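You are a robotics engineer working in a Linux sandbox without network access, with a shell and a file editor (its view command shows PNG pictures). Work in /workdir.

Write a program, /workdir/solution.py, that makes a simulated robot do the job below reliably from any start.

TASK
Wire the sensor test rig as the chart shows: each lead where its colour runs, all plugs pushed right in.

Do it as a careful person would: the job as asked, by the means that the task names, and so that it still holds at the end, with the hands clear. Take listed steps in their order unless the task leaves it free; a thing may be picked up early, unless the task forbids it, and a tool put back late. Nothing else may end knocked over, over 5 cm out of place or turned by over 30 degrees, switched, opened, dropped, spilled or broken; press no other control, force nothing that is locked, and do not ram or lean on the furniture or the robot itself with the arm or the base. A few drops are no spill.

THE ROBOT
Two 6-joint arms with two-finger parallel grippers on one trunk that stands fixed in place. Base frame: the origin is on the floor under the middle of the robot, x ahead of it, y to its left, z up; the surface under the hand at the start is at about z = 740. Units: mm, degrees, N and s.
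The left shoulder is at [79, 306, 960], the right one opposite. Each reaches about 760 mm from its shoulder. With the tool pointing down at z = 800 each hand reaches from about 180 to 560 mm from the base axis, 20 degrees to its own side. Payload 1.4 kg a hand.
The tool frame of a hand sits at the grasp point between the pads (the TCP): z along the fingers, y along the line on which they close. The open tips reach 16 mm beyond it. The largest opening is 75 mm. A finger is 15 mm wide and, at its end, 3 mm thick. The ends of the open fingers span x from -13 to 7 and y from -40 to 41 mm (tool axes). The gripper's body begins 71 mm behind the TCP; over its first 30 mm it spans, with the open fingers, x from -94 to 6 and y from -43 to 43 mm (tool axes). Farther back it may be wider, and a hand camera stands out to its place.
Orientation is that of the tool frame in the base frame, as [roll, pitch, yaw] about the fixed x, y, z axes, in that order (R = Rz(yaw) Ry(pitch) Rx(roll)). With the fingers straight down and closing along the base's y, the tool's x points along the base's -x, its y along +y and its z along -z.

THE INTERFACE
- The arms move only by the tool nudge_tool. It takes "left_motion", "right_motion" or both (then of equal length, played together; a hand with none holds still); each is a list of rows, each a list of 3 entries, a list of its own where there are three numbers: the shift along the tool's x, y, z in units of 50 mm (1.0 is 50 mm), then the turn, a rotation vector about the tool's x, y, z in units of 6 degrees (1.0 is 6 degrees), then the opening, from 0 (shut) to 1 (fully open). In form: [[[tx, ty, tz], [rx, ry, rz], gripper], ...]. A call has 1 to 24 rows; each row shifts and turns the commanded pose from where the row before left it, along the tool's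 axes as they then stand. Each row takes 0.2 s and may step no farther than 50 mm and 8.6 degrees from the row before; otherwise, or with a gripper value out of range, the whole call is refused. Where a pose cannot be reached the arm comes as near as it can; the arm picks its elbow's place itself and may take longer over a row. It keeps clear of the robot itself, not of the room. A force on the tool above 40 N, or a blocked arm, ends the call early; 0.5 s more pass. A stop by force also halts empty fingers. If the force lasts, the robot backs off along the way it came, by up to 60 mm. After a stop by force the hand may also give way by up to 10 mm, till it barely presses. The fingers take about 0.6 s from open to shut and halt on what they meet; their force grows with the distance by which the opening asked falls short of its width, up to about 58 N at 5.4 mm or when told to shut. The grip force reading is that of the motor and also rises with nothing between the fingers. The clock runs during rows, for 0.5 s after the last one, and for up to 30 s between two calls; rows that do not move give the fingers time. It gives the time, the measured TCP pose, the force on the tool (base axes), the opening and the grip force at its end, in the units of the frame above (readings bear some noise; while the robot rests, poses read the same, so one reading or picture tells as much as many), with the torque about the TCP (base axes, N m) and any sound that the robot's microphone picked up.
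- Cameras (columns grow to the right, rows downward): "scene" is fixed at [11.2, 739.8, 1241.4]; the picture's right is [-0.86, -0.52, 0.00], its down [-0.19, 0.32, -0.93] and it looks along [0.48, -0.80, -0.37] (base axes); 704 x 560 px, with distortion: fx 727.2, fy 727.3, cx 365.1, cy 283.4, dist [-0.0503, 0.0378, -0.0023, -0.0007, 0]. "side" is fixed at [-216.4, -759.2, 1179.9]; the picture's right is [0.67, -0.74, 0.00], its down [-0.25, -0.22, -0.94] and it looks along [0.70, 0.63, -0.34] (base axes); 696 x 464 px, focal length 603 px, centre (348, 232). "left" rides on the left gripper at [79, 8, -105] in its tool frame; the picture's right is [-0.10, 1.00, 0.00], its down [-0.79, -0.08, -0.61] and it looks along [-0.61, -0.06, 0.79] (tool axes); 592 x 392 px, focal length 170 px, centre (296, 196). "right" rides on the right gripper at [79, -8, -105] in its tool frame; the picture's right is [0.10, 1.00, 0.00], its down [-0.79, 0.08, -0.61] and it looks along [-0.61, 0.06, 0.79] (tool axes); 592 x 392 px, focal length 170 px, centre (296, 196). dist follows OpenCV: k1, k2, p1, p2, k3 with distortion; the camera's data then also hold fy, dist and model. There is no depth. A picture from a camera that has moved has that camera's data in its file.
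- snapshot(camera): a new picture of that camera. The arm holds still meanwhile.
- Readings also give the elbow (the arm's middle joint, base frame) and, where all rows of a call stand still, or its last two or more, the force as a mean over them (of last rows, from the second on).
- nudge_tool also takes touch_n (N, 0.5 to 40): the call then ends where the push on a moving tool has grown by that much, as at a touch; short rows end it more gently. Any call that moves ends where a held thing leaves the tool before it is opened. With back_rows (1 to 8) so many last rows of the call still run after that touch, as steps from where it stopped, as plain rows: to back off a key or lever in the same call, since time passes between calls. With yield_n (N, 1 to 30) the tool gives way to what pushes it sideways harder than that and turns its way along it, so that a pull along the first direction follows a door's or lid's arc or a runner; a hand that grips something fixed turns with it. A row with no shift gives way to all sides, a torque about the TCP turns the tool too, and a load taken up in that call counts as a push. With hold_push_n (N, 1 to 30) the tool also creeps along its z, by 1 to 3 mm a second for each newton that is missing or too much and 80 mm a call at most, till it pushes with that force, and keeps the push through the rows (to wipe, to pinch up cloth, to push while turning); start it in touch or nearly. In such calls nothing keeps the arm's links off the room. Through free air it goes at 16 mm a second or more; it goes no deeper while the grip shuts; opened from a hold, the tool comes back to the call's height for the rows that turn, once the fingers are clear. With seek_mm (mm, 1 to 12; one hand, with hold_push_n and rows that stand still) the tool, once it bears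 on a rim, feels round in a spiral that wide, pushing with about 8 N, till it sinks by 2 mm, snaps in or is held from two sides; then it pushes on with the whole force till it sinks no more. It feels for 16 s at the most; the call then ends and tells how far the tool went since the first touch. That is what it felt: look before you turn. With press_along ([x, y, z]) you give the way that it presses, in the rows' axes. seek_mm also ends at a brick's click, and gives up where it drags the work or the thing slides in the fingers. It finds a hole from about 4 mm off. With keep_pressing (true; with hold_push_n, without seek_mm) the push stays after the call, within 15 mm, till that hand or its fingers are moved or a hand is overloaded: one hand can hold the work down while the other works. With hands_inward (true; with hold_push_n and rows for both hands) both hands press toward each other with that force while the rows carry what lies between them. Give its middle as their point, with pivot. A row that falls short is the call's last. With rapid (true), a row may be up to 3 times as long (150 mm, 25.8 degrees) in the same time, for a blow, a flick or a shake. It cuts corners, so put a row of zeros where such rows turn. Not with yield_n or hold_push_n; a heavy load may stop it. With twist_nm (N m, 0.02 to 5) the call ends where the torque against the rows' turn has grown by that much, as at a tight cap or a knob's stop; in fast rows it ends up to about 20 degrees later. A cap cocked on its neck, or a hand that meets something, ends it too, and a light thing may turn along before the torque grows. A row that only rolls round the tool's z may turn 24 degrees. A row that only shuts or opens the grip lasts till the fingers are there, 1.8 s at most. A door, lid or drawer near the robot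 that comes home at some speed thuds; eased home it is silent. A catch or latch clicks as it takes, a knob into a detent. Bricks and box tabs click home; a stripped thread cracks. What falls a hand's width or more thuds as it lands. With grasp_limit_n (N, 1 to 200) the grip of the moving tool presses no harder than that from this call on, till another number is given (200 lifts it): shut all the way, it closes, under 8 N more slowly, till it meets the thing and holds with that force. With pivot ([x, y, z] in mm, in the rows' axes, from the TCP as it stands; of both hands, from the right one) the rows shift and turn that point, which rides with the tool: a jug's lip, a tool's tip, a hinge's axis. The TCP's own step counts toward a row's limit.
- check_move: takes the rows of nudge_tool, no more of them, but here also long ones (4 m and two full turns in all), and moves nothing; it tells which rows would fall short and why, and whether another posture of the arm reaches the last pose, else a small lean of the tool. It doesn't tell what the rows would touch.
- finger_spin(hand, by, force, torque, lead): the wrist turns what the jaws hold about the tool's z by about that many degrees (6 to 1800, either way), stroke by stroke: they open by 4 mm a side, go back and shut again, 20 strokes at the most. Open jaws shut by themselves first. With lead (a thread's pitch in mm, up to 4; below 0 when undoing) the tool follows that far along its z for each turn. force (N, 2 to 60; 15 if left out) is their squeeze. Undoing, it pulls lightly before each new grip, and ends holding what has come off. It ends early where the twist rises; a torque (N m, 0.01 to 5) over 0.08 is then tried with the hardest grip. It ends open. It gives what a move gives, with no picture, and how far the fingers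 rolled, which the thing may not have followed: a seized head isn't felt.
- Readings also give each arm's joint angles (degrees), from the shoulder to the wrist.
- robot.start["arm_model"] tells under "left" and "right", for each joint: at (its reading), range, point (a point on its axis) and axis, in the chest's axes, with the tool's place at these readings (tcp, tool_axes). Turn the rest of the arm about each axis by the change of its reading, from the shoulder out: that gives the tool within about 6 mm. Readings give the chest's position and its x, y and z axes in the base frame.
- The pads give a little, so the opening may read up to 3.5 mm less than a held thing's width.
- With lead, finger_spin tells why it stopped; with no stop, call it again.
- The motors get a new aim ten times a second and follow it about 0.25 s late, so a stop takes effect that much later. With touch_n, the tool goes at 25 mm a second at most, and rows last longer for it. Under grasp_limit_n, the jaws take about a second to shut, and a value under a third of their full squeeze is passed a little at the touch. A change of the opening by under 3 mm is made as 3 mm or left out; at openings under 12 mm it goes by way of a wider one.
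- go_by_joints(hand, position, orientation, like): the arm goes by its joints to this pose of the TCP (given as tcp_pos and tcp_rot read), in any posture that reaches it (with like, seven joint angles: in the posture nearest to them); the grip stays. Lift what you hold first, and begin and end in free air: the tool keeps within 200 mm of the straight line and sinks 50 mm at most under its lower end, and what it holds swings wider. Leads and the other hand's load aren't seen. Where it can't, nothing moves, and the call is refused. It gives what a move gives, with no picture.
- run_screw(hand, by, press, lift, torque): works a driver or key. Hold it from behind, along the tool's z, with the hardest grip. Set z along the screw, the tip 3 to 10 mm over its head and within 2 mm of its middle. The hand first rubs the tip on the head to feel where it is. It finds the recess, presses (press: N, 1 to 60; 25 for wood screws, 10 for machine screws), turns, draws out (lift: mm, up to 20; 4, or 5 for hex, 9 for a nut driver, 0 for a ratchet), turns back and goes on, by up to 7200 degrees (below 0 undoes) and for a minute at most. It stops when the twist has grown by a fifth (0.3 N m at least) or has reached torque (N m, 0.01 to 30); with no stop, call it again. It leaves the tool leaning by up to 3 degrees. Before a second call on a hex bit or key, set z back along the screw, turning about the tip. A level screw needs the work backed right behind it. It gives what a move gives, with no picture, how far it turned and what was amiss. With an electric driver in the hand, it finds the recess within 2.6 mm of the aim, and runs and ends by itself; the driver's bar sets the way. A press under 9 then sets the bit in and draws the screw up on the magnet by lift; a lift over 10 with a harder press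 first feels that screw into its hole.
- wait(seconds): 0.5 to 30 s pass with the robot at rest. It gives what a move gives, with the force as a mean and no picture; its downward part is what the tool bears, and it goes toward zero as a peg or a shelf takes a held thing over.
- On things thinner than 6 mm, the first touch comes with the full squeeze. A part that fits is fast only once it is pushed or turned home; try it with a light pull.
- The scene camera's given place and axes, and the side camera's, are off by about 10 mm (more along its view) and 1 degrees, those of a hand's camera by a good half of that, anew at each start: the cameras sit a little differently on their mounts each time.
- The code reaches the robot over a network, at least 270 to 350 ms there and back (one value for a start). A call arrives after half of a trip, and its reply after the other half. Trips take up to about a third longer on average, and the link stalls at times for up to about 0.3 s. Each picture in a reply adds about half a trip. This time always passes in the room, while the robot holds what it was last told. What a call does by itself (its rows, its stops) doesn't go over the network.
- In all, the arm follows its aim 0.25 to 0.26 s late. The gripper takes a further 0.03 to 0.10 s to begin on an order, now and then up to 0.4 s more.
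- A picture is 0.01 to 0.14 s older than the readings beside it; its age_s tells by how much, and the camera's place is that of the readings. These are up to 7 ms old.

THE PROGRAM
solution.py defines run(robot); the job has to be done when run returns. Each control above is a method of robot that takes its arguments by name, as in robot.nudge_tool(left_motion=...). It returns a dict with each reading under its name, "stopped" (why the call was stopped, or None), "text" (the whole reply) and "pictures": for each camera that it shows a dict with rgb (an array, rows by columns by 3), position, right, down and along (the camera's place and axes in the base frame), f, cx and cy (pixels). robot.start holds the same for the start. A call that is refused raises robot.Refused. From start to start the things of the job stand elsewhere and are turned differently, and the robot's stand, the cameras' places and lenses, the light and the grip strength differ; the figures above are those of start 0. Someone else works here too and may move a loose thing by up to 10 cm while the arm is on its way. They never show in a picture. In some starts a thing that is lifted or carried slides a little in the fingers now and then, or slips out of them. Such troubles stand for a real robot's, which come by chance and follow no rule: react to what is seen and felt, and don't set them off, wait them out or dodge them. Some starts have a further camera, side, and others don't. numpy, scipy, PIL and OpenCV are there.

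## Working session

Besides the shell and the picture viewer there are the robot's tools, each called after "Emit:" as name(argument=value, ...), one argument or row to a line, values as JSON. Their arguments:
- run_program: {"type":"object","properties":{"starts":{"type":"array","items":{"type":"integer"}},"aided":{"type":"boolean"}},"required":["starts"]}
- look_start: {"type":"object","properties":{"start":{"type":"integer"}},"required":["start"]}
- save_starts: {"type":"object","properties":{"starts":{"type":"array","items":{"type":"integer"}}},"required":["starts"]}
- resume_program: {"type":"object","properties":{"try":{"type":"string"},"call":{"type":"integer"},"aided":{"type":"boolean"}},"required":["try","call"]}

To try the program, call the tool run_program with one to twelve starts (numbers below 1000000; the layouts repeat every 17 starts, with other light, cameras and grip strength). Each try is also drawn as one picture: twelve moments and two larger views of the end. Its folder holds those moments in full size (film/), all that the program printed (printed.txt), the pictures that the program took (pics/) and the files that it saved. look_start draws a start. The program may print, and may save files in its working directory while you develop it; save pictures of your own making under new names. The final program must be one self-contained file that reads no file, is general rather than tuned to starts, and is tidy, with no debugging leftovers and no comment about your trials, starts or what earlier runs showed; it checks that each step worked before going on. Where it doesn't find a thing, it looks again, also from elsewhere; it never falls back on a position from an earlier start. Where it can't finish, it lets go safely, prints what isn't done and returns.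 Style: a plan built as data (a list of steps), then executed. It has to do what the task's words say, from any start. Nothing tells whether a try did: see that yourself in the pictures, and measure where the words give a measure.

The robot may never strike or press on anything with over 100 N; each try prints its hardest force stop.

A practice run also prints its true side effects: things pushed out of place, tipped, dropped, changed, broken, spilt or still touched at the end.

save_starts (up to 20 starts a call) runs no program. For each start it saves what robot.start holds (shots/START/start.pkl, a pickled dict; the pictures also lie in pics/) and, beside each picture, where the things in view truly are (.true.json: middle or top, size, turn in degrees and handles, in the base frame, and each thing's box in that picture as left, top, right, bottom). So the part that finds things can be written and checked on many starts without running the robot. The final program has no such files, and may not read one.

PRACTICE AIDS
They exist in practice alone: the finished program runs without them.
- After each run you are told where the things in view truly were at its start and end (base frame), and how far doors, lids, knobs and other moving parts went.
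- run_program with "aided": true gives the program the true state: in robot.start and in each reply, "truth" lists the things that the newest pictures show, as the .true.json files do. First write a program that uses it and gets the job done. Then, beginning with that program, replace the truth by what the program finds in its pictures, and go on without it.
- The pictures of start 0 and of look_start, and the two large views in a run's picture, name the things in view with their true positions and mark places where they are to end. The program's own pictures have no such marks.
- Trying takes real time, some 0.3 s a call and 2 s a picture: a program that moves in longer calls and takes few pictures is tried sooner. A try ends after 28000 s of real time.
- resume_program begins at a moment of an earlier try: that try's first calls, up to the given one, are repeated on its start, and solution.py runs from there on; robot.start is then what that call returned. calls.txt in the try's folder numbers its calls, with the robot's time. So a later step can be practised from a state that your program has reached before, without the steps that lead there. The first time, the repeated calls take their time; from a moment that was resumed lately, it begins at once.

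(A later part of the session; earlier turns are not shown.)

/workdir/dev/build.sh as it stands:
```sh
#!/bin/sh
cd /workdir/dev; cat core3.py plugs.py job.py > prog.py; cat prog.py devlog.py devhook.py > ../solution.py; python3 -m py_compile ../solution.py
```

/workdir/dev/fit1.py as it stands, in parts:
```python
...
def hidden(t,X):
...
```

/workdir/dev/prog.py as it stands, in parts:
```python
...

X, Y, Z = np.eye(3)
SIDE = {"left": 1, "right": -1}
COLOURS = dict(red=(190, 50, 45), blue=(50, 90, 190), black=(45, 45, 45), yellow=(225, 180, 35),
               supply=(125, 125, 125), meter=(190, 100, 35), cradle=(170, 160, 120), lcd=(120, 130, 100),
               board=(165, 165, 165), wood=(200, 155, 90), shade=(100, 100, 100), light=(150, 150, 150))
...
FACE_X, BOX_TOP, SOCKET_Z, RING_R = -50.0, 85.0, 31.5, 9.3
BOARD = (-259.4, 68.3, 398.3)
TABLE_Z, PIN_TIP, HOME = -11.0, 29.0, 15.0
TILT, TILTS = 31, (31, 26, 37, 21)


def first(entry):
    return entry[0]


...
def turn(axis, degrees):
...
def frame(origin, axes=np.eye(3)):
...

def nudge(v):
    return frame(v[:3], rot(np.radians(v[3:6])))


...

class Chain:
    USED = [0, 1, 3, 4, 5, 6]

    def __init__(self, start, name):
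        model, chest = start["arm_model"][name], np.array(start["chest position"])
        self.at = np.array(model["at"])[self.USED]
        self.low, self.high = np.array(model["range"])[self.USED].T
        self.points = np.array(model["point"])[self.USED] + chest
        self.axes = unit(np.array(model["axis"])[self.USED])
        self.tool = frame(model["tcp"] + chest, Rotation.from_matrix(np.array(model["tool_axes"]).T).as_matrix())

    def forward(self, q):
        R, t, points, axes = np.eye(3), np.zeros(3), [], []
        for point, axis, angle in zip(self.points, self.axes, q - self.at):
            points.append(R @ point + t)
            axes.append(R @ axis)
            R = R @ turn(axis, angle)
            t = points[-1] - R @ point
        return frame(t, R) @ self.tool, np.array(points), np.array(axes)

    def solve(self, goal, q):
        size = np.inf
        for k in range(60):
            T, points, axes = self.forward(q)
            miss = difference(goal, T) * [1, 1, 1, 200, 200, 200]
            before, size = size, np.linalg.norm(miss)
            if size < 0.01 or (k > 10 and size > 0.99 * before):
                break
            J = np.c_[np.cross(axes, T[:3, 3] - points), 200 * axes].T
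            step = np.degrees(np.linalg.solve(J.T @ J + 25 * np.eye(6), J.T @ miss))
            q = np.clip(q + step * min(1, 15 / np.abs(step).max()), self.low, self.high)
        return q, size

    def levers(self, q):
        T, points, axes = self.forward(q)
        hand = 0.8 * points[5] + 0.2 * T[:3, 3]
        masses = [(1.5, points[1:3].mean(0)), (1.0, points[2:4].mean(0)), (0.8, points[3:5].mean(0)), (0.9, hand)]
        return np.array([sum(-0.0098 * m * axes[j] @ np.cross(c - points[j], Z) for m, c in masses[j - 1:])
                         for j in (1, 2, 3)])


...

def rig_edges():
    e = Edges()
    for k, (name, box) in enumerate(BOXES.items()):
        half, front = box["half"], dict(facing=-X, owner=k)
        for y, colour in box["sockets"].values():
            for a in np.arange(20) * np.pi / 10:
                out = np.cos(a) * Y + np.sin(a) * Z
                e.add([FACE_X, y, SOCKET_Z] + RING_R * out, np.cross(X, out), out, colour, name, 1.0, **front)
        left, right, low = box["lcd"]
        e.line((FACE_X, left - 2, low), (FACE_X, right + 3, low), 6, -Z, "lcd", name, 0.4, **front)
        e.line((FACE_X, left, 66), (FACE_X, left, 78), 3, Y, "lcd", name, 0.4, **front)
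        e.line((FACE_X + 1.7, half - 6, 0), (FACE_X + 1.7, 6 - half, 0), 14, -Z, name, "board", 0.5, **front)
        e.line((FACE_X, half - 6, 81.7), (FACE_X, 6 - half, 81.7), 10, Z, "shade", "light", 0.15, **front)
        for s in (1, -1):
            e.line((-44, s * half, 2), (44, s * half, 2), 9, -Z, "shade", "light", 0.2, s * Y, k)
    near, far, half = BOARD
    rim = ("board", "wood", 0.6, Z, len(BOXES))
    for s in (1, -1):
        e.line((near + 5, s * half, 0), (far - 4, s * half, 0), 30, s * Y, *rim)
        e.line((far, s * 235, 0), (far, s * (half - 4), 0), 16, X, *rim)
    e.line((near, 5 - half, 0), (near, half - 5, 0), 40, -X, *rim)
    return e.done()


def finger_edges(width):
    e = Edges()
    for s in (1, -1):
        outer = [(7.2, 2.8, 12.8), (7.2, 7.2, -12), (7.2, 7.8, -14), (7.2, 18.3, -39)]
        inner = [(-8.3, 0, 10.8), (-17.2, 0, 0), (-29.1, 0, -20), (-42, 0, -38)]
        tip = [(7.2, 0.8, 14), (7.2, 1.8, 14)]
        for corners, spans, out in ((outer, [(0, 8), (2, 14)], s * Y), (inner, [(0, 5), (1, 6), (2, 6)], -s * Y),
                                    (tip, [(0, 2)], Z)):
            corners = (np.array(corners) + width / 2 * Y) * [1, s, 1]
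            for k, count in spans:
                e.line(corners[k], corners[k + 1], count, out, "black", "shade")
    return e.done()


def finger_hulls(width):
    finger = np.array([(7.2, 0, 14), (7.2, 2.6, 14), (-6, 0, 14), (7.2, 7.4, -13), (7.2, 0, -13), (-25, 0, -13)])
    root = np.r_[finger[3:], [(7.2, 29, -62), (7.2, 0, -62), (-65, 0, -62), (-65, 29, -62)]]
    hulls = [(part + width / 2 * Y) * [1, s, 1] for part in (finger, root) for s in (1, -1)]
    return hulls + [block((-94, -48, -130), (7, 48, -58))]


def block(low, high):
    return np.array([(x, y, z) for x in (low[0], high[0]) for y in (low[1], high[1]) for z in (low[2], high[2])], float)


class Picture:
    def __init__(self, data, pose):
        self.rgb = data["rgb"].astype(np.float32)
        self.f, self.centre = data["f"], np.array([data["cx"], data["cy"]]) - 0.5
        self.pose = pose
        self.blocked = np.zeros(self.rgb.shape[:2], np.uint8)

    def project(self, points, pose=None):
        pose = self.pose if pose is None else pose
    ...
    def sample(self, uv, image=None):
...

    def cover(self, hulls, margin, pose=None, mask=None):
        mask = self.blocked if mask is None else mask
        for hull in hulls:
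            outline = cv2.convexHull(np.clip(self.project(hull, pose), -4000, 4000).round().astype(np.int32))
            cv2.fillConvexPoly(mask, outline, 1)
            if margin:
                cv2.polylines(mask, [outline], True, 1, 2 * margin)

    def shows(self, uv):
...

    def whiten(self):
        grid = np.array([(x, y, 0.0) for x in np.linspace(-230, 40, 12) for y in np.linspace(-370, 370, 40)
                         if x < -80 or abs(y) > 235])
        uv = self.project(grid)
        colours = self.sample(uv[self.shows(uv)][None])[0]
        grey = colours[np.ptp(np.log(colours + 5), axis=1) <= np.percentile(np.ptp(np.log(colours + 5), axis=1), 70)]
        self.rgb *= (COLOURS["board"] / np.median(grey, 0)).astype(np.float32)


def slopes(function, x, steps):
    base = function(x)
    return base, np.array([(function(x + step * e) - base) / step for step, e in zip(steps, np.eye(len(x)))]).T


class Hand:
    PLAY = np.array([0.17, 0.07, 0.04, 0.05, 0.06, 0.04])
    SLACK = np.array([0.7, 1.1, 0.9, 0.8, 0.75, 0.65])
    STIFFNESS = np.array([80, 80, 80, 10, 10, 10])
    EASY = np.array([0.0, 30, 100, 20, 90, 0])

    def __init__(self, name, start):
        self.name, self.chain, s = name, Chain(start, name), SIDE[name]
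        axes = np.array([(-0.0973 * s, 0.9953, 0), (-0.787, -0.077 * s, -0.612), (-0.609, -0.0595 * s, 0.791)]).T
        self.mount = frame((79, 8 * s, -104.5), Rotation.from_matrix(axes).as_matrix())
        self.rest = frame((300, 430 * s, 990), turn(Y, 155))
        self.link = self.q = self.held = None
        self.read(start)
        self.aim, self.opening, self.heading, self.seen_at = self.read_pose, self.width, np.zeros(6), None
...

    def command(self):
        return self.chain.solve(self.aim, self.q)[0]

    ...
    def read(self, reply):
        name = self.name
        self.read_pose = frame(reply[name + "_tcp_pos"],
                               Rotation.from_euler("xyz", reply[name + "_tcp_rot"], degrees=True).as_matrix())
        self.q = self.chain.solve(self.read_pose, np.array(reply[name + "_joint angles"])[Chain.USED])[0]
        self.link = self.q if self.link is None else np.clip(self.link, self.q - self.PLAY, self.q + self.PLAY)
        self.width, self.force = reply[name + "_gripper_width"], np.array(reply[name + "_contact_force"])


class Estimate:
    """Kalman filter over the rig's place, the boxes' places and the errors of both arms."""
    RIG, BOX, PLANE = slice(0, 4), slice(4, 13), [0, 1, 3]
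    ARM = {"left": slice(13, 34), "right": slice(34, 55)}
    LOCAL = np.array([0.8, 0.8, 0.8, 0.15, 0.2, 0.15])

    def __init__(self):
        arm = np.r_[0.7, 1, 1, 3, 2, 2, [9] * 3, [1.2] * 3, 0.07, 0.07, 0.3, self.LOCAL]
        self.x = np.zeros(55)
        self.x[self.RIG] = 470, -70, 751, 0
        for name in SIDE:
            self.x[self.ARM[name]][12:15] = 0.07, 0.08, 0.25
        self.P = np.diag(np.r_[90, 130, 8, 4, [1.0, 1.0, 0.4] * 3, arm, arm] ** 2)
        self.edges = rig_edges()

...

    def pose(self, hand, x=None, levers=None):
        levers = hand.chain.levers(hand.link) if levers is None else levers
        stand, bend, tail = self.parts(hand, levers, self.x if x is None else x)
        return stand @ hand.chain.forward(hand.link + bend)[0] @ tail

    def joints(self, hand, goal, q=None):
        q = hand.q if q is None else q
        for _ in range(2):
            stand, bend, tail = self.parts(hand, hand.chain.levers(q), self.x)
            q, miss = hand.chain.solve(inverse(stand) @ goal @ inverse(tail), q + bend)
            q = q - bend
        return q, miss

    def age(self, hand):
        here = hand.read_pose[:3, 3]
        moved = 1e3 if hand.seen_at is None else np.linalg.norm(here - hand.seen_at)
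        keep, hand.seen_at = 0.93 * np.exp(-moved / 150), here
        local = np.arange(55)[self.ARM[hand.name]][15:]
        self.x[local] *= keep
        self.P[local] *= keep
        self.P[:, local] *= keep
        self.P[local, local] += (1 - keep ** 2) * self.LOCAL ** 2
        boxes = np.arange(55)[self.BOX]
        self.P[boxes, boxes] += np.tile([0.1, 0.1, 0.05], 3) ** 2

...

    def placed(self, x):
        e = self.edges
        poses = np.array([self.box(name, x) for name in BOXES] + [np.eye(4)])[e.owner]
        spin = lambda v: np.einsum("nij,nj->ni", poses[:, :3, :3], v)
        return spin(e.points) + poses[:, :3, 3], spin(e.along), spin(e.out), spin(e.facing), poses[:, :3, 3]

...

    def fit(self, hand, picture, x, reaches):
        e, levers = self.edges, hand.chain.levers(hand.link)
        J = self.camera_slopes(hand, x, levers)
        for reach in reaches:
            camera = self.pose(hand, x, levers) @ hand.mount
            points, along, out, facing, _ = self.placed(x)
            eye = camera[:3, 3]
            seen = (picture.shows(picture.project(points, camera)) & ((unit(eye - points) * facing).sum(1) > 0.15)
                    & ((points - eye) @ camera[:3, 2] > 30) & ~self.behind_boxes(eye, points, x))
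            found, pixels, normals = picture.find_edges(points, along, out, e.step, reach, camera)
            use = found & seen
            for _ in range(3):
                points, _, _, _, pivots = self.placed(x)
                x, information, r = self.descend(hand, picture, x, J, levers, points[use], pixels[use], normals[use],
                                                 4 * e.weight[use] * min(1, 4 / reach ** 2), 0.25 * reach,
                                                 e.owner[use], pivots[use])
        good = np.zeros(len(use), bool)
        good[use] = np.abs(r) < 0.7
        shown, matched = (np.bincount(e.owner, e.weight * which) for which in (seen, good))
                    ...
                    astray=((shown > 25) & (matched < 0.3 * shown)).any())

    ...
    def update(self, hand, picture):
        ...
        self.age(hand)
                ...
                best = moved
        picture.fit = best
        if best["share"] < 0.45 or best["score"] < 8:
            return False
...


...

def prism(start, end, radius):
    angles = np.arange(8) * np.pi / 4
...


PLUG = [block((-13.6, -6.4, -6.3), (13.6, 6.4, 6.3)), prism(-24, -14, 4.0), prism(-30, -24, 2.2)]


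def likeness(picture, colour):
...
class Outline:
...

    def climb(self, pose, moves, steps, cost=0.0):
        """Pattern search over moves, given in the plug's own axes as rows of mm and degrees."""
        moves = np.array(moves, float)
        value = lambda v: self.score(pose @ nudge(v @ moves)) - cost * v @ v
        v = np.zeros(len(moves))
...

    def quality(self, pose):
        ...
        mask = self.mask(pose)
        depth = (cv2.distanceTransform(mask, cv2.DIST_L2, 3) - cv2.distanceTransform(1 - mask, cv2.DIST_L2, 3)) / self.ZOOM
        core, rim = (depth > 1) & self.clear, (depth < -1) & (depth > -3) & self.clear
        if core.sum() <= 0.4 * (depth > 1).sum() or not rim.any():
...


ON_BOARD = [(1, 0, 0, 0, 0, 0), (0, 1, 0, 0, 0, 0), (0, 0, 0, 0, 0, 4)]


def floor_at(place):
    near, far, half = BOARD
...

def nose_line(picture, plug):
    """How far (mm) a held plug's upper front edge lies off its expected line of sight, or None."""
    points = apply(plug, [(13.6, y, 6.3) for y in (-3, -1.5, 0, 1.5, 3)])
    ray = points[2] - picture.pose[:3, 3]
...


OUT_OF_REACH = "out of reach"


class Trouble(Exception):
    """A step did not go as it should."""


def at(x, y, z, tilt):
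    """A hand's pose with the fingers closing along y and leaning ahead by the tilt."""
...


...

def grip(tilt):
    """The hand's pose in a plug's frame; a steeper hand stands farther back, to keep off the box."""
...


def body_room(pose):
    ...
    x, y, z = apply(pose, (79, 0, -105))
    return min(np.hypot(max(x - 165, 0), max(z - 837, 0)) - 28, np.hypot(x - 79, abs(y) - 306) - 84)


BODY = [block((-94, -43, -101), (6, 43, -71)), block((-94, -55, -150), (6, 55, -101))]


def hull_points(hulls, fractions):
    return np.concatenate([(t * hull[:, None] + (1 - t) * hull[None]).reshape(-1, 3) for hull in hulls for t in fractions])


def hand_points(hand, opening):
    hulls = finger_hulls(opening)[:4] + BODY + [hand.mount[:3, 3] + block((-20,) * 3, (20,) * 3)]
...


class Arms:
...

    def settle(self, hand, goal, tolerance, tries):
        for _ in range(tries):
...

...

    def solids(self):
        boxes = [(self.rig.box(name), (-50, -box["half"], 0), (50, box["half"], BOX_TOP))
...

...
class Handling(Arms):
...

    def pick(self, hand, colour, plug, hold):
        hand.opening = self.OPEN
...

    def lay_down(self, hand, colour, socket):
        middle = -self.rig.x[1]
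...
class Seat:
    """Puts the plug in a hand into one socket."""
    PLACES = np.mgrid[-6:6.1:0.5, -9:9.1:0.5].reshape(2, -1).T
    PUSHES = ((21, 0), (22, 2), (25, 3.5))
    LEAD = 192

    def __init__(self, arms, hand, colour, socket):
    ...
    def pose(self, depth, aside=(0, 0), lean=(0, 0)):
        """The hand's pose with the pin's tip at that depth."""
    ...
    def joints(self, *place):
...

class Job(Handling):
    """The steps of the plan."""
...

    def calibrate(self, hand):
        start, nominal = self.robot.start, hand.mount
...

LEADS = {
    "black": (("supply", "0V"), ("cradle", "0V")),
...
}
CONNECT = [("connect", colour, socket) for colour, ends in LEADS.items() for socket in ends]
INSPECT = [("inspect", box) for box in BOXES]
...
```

```bash
cd /workdir/dev; cp core3.py core3_v6.py; cp plugs.py plugs_v6.py; cp prog.py prog_019.py; python3 - <<'E'
import re
F={n:open(n).read() for n in('core3.py','plugs.py','job.py')}
def rep(n,a,b):
    assert F[n].count(a)==1,(n,F[n].count(a),a)
    F[n]=F[n].replace(a,b)
def doc(n,head,text):
    pad=' '*(len(head)-len(head.lstrip())+4)
    rep(n,head+'\n',head+'\n'+pad+'"""'+text+'"""\n'+('\n' if head.startswith('class') and 'def __init__' in F[n].split(head+'\n')[1].split('\n')[0] else ''))
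c='core3.py'
F[c]='''"""Wires the sensor test rig as its chart shows.

The hands' cameras are fitted to a model of the rig, which also corrects the arms' readings. Each plug is
found by its colour, picked up, felt into its socket, pushed till it snaps home and then checked by sight.

Lengths are in mm and poses are 4 x 4 matrices. The rig's frame lies on the board under the middle of the
meter, with x away from the robot and z up. A plug's frame lies in its middle, with x along the pin.
"""
'''+F[c]
rep(c,'''X, Y, Z = np.eye(3)
SIDE = {"left": 1, "right": -1}
COLOURS''','''# The chart: the two sockets that the lead of each colour joins.
LEADS = {
    "black": (("supply", "0V"), ("cradle", "0V")),
    "yellow": (("cradle", "+3V"), ("meter", "OUT")),
    "blue": (("cradle", "WAKE"), ("supply", "WAKE")),
    "red": (("supply", "+3V"), ("meter", "IN")),
}

# How the parts look and how they are built. A box has a place in the row, half a width, sockets (place and
# colour of the ring) and a display (left, right and lower edge).
COLOURS''')
rep(c,'''BOARD = (-259.4, 68.3, 398.3)
TABLE_Z, PIN_TIP, HOME = -11.0, 29.0, 15.0
TILT, TILTS = 31, (31, 26, 37, 21)
''','''BOARD, TABLE_Z = (-259.4, 68.3, 398.3), -11.0  # near edge, far edge and half width; the top under it
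PIN_TIP, HOME = 29.0, 15.0  # from a plug's middle to its tip; the tip's depth when it is right in

X, Y, Z = np.eye(3)
SIDE = {"left": 1, "right": -1}
TILT, TILTS = 31, (31, 26, 37, 21)  # how far the fingers may lean on a plug, the best first
OUT_OF_REACH = "out of reach"


class Trouble(Exception):
    """A step did not go as it should."""
''')
rep(c,'''def first(entry):''','''# ---- Geometry

def first(entry):''')
blk=F[c][F[c].index('def block(low'):F[c].index('class Picture')];rep(c,blk,'')
slo=F[c][F[c].index('def slopes('):F[c].index('class Hand')];rep(c,slo,'')
p='plugs.py'
pri=F[p][F[p].index('def prism('):F[p].index('PLUG = [')];rep(p,pri,'')
j='job.py'
shf=F[j][F[j].index('def at(x'):F[j].index('def grip(')];rep(j,shf,'')
rep(c,'class Chain:',shf+blk+pri+slo+'# ---- Models of the arms, the rig and the fingers\n\nclass Chain:')
doc(c,'def nudge(v):','The pose made of three shifts (mm) and three turns (degrees).')
doc(c,'def slopes(function, x, steps):','A function\'s value and its Jacobian.')
doc(c,'class Chain:','The kinematics of one arm, in the base frame.')
doc(c,'    def forward(self, q):','The tool\'s pose, and a point on each joint\'s axis and its direction.')
doc(c,'    def solve(self, goal, q):','Joint angles near q that put the tool at the goal, and by how much they miss it.')
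doc(c,'    def levers(self, q):','The moment of the arm\'s own weight on the three joints that sag.')
doc(c,'def rig_edges():','The rings, displays and edges of the boxes, each in its box\'s frame, and the rim of the board.')
doc(c,'def finger_edges(width):','The outline of the fingers as the hand\'s camera sees it, in the tool\'s frame.')
doc(c,'def finger_hulls(width):','Convex hulls of the fingertips, the fingers\' roots and the gripper\'s body.')
rep(c,'class Picture:','# ---- Seeing the rig\n\nclass Picture:')
doc(c,'class Picture:','A picture from a hand\'s camera, with the camera\'s pose and a mask of what is hidden.')
rep(c,'''        self.pose = pose
        self.blocked = np.zeros(self.rgb.shape[:2], np.uint8)
''','''        self.pose, self.located = pose, False
        self.blocked, self.fingers = np.zeros((2, *self.rgb.shape[:2]), np.uint8)
''')
rep(c,'''    def cover(self, hulls, margin, pose=None, mask=None):
        mask = self.blocked if mask is None else mask
''','''    def cover(self, hulls, margin, pose=None):
        """Marks what the hulls hide."""
''')
rep(c,'cv2.fillConvexPoly(mask, outline, 1)','cv2.fillConvexPoly(self.blocked, outline, 1)')
rep(c,'cv2.polylines(mask, [outline]','cv2.polylines(self.blocked, [outline]')
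doc(c,'    def whiten(self):','Takes out the colour cast and the exposure, by the grey of the board.')
rep(c,'''        colours = self.sample(uv[self.shows(uv)][None])[0]
        grey = colours[np.ptp(np.log(colours + 5), axis=1) <= np.percentile(np.ptp(np.log(colours + 5), axis=1), 70)]
        self.rgb *= (COLOURS["board"] / np.median(grey, 0)).astype(np.float32)
''','''        if self.shows(uv).any():
            colours = self.sample(uv[self.shows(uv)][None])[0]
            tint = np.ptp(np.log(colours + 5), axis=1)
            grey = np.median(colours[tint <= np.percentile(tint, 70)], 0)
            self.rgb *= (COLOURS["board"] / np.maximum(grey, 1)).astype(np.float32)
''')
doc(c,'class Hand:','One arm: its readings, its commanded pose (aim), its camera\'s mount and the pose of the plug it holds.')
rep(c,'0.06, 0.04])\n','0.06, 0.04])  # degrees between a motor and its link\n')
rep(c,'0.75, 0.65])\n','0.75, 0.65])  # degrees by which friction holds a joint back\n')
rep(c,'10, 10, 10])\n','10, 10, 10])  # N m for each radian\n')
rep(c,'100, 20, 90, 0])\n','100, 20, 90, 0])  # a posture well clear of all limits\n')
doc(c,'    def command(self):','The joint angles that the motors aim at.')
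rep(c,'self.width, self.force = reply[name + "_gripper_width"], np.array(reply[name + "_contact_force"])','self.width = reply[name + "_gripper_width"]')
rep(c,'''    """Kalman filter over the rig's place, the boxes' places and the errors of both arms."""
''','''    """Kalman filter over the rig's place, the boxes' places and the errors of both arms.

    An arm has six joint offsets, an offset of its tool, three gains for its sag and an error that holds
    only near where it last looked. The rig starts out as somewhere before the robot, very uncertain.
    """
''')
doc(c,'    def pose(self, hand, x=None, levers=None):','Where the hand truly is, in the rig\'s frame.')
doc(c,'    def joints(self, hand, goal, q=None):','The joint readings at which the hand is truly at the goal, and by how much they miss it.')
doc(c,'    def age(self, hand):','Forgets the arm\'s local error as it moves on, and lets the boxes drift.')
doc(c,'    def placed(self, x):','The rig\'s edges as they lie in that state.')
doc(c,'    def fit(self, hand, picture, x, reaches):','Draws the state to the edges that are found within each reach (pixels) in turn.')
rep(c,'        picture.fit = best\n','')
nose=F[p][F[p].index('\n\ndef nose_line'):];rep(p,nose,'')
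rep(p,'PLUG = [','# ---- Seeing the plugs\n\nPLUG = [')
rep(p,'ON_BOARD = [(1, 0, 0, 0, 0, 0), (0, 1, 0, 0, 0, 0), (0, 0, 0, 0, 0, 4)]\n\n\n','')
rep(p,'prism(-30, -24, 2.2)]\n','prism(-30, -24, 2.2)]\nON_BOARD = [(1, 0, 0, 0, 0, 0), (0, 1, 0, 0, 0, 0), (0, 0, 0, 0, 0, 4)]  # the ways a lying plug can move\n')
rep(p,'steps, cost=0.0):','steps):')
rep(p,' - cost * v @ v','')
rep(p,'''        depth = (cv2.distanceTransform(mask, cv2.DIST_L2, 3) - cv2.distanceTransform(1 - mask, cv2.DIST_L2, 3)) / self.ZOOM
''','''        inward, outward = (cv2.distanceTransform(part, cv2.DIST_L2, 3) for part in (mask, 1 - mask))
        depth = (inward - outward) / self.ZOOM
''')
rep(j,'''OUT_OF_REACH = "out of reach"


class Trouble(Exception):
    """A step did not go as it should."""


''','''# ---- Moving the hands

BODY = [block((-94, -43, -101), (6, 43, -71)), block((-94, -55, -150), (6, 55, -101))]


''')
rep(j,'''np.hypot(x - 79, abs(y) - 306) - 84)


BODY = [block((-94, -43, -101), (6, 43, -71)), block((-94, -55, -150), (6, 55, -101))]
''','''np.hypot(x - 79, abs(y) - 306) - 84)
''')
rep(j,'''    return np.concatenate([(t * hull[:, None] + (1 - t) * hull[None]).reshape(-1, 3) for hull in hulls for t in fractions])
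''','''    """Points on the lines between the corners of each hull."""
    return np.concatenate([(t * hull[:, None] + (1 - t) * hull[None]).reshape(-1, 3)
                           for hull in hulls for t in fractions])
''')
doc(j,'def hand_points(hand, opening):','Points all over a hand, its camera and what it holds, in the tool\'s frame.')
doc(j,'    def settle(self, hand, goal, tolerance, tries):','Corrects the hand\'s place till it is within the tolerance of the goal.')
doc(j,'    def solids(self):','What the hands have to keep off, each as a pose and two corners.')
doc(j,'    def pick(self, hand, colour, plug, hold):','Looks at a lying plug from close by, grips it and lifts it.')
doc(j,'    def lay_down(self, hand, colour, socket):','Lays the held plug on the board, where it can be taken afresh.')
rep(j,'''    PLACES = np.mgrid[-6:6.1:0.5, -9:9.1:0.5].reshape(2, -1).T
    PUSHES = ((21, 0), (22, 2), (25, 3.5))
    LEAD = 192
''','''    PLACES = np.mgrid[-6:6.1:0.5, -9:9.1:0.5].reshape(2, -1).T  # where the hole may be, from where it is seen
    PUSHES = ((21, 0), (22, 2), (25, 3.5))  # force (N) and rocking (degrees)
    LEAD = 192  # how far the aim may lie ahead of the tool
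''')
rep(j,'class Job(Handling):','# ---- The job\n\nclass Job(Handling):')
doc(j,'    def calibrate(self, hand):','Looks from one place after another till the hand\'s camera finds its fingers and the rig.')
rep(j,F[j][F[j].index('LEADS = {'):F[j].index('CONNECT = [')],'')
for n,s in F.items(): open(n,'w').write(s)
h=open('devhook.py').read()
h='''

'''+nose.strip('\n')+'''
_rd = Hand.read
def _read(self, reply):
    _rd(self, reply); self.force = np.array(reply[self.name + "_contact_force"])
Hand.read = _read
_ft = Estimate.fit
def _fit(self, hand, picture, *a):
    picture.fit = _ft(self, hand, picture, *a); return picture.fit
Estimate.fit = _fit
'''+h
open('devhook.py','w').write(h)
E
sh build.sh; wc -l prog.py; awk 'length>120{print FILENAME": "FNR}' prog.py; sed -n 1,60p prog.py; grep -n -B3 -A3 '^# ----' prog.py | cut -c1-70 | sed -n 8,60p
```

```text
1331 prog.py
"""Wires the sensor test rig as its chart shows.

The hands' cameras are fitted to a model of the rig, which also corrects the arms' readings. Each plug is
found by its colour, picked up, felt into its socket, pushed till it snaps home and then checked by sight.

Lengths are in mm and poses are 4 x 4 matrices. The rig's frame lies on the board under the middle of the
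meter, with x away from the robot and z up. A plug's frame lies in its middle, with x along the pin.
"""
import contextlib
import copy
import itertools

import cv2
import numpy as np
from scipy.spatial.transform import Rotation

# The chart: the two sockets that the lead of each colour joins.
LEADS = {
    "black": (("supply", "0V"), ("cradle", "0V")),
    "yellow": (("cradle", "+3V"), ("meter", "OUT")),
    "blue": (("cradle", "WAKE"), ("supply", "WAKE")),
    "red": (("supply", "+3V"), ("meter", "IN")),
}

# How the parts look and how they are built. A box has a place in the row, half a width, sockets (place and
# colour of the ring) and a display (left, right and lower edge).
COLOURS = dict(red=(190, 50, 45), blue=(50, 90, 190), black=(45, 45, 45), yellow=(225, 180, 35),
               supply=(125, 125, 125), meter=(190, 100, 35), cradle=(170, 160, 120), lcd=(120, 130, 100),
               board=(165, 165, 165), wood=(200, 155, 90), shade=(100, 100, 100), light=(150, 150, 150))
BOXES = {
    "supply": dict(y=145, half=65, sockets={"WAKE": (40, "blue"), "0V": (0, "black"), "+3V": (-40, "red")},
                   lcd=(-5.7, -59, 62.4)),
    "meter": dict(y=0, half=50, sockets={"IN": (20, "red"), "OUT": (-20, "black")}, lcd=(-5.7, -45, 64.0)),
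    "cradle": dict(y=-145, half=65, sockets={"+3V": (40, "red"), "0V": (0, "black"), "WAKE": (-40, "blue")},
                   lcd=(-5.8, -59, 62.8)),
}
FACE_X, BOX_TOP, SOCKET_Z, RING_R = -50.0, 85.0, 31.5, 9.3
BOARD, TABLE_Z = (-259.4, 68.3, 398.3), -11.0  # near edge, far edge and half width; the top under it
PIN_TIP, HOME = 29.0, 15.0  # from a plug's middle to its tip; the tip's depth when it is right in

X, Y, Z = np.eye(3)
SIDE = {"left": 1, "right": -1}
TILT, TILTS = 31, (31, 26, 37, 21)  # how far the fingers may lean on a plug, the best first
OUT_OF_REACH = "out of reach"


class Trouble(Exception):
    """A step did not go as it should."""


# ---- Geometry

def first(entry):
    return entry[0]


def rot(vector):
    return cv2.Rodrigues(np.asarray(vector, float))[0]


--
134-    return base, np.array([(function(x + step * e) - base) / step 
135-
136-
137:# ---- Models of the arms, the rig and the fingers
138-
139-class Chain:
140-    """The kinematics of one arm, in the base frame."""
--
250-    return hulls + [block((-94, -48, -130), (7, 48, -58))]
251-
252-
253:# ---- Seeing the rig
254-
255-class Picture:
256-    """A picture from a hand's camera, with the camera's pose and 
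--
571-    return mount(x), (np.abs(r) < 0.6).sum() / sum(len(e.points) f
572-
573-
574:# ---- Seeing the plugs
575-
576-PLUG = [block((-13.6, -6.4, -6.3), (13.6, 6.4, 6.3)), prism(-24, -
577-ON_BOARD = [(1, 0, 0, 0, 0, 0), (0, 1, 0, 0, 0, 0), (0, 0, 0, 0, 0
--
687-    return [fit for k, fit in enumerate(found) if all(apart(fit[1]
688-
689-
690:# ---- Moving the hands
691-
692-BODY = [block((-94, -43, -101), (6, 43, -71)), block((-94, -55, -1
693-
--
1214-        arms.let_go(hand)
1215-
1216-
1217:# ---- The job
1218-
1219-class Job(Handling):
1220-    """The steps of the plan."""
```

```bash
cd /workdir/dev; timeout 550 python3 mock.py 7 2>&1 | tail -3 | cut -c1-200; cp prog.py ../solution.py; cp prog.py prog_020.py; python3 -m py_compile ../solution.py; grep -n "print(" ../solution.py
```

```text
7 blaL21/l-8/e111 r0/e101 blaR21/l8/e50 r0/e144 yelR21/l8/e114 r0/e143 yelR21/l0/e113 r0/e137 bluR21/l0/e107 r0/e143 bluR21/l0/e100 r0/e98 redL21/l0/e116 r0/e90 redL21/l0/e120 r-6/e69 | t 298 calls 13
1265:                print("trying again:", trouble)
1295:                print("trying again:", trouble)
1311:                print(f"not done: the {colour} plug isn't in {' '.join(socket)}")
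1313:                print(f"not sure that the {colour} plug is right in {' '.join(socket)}")
1328:            print(f"{name} failed:", trouble)
```

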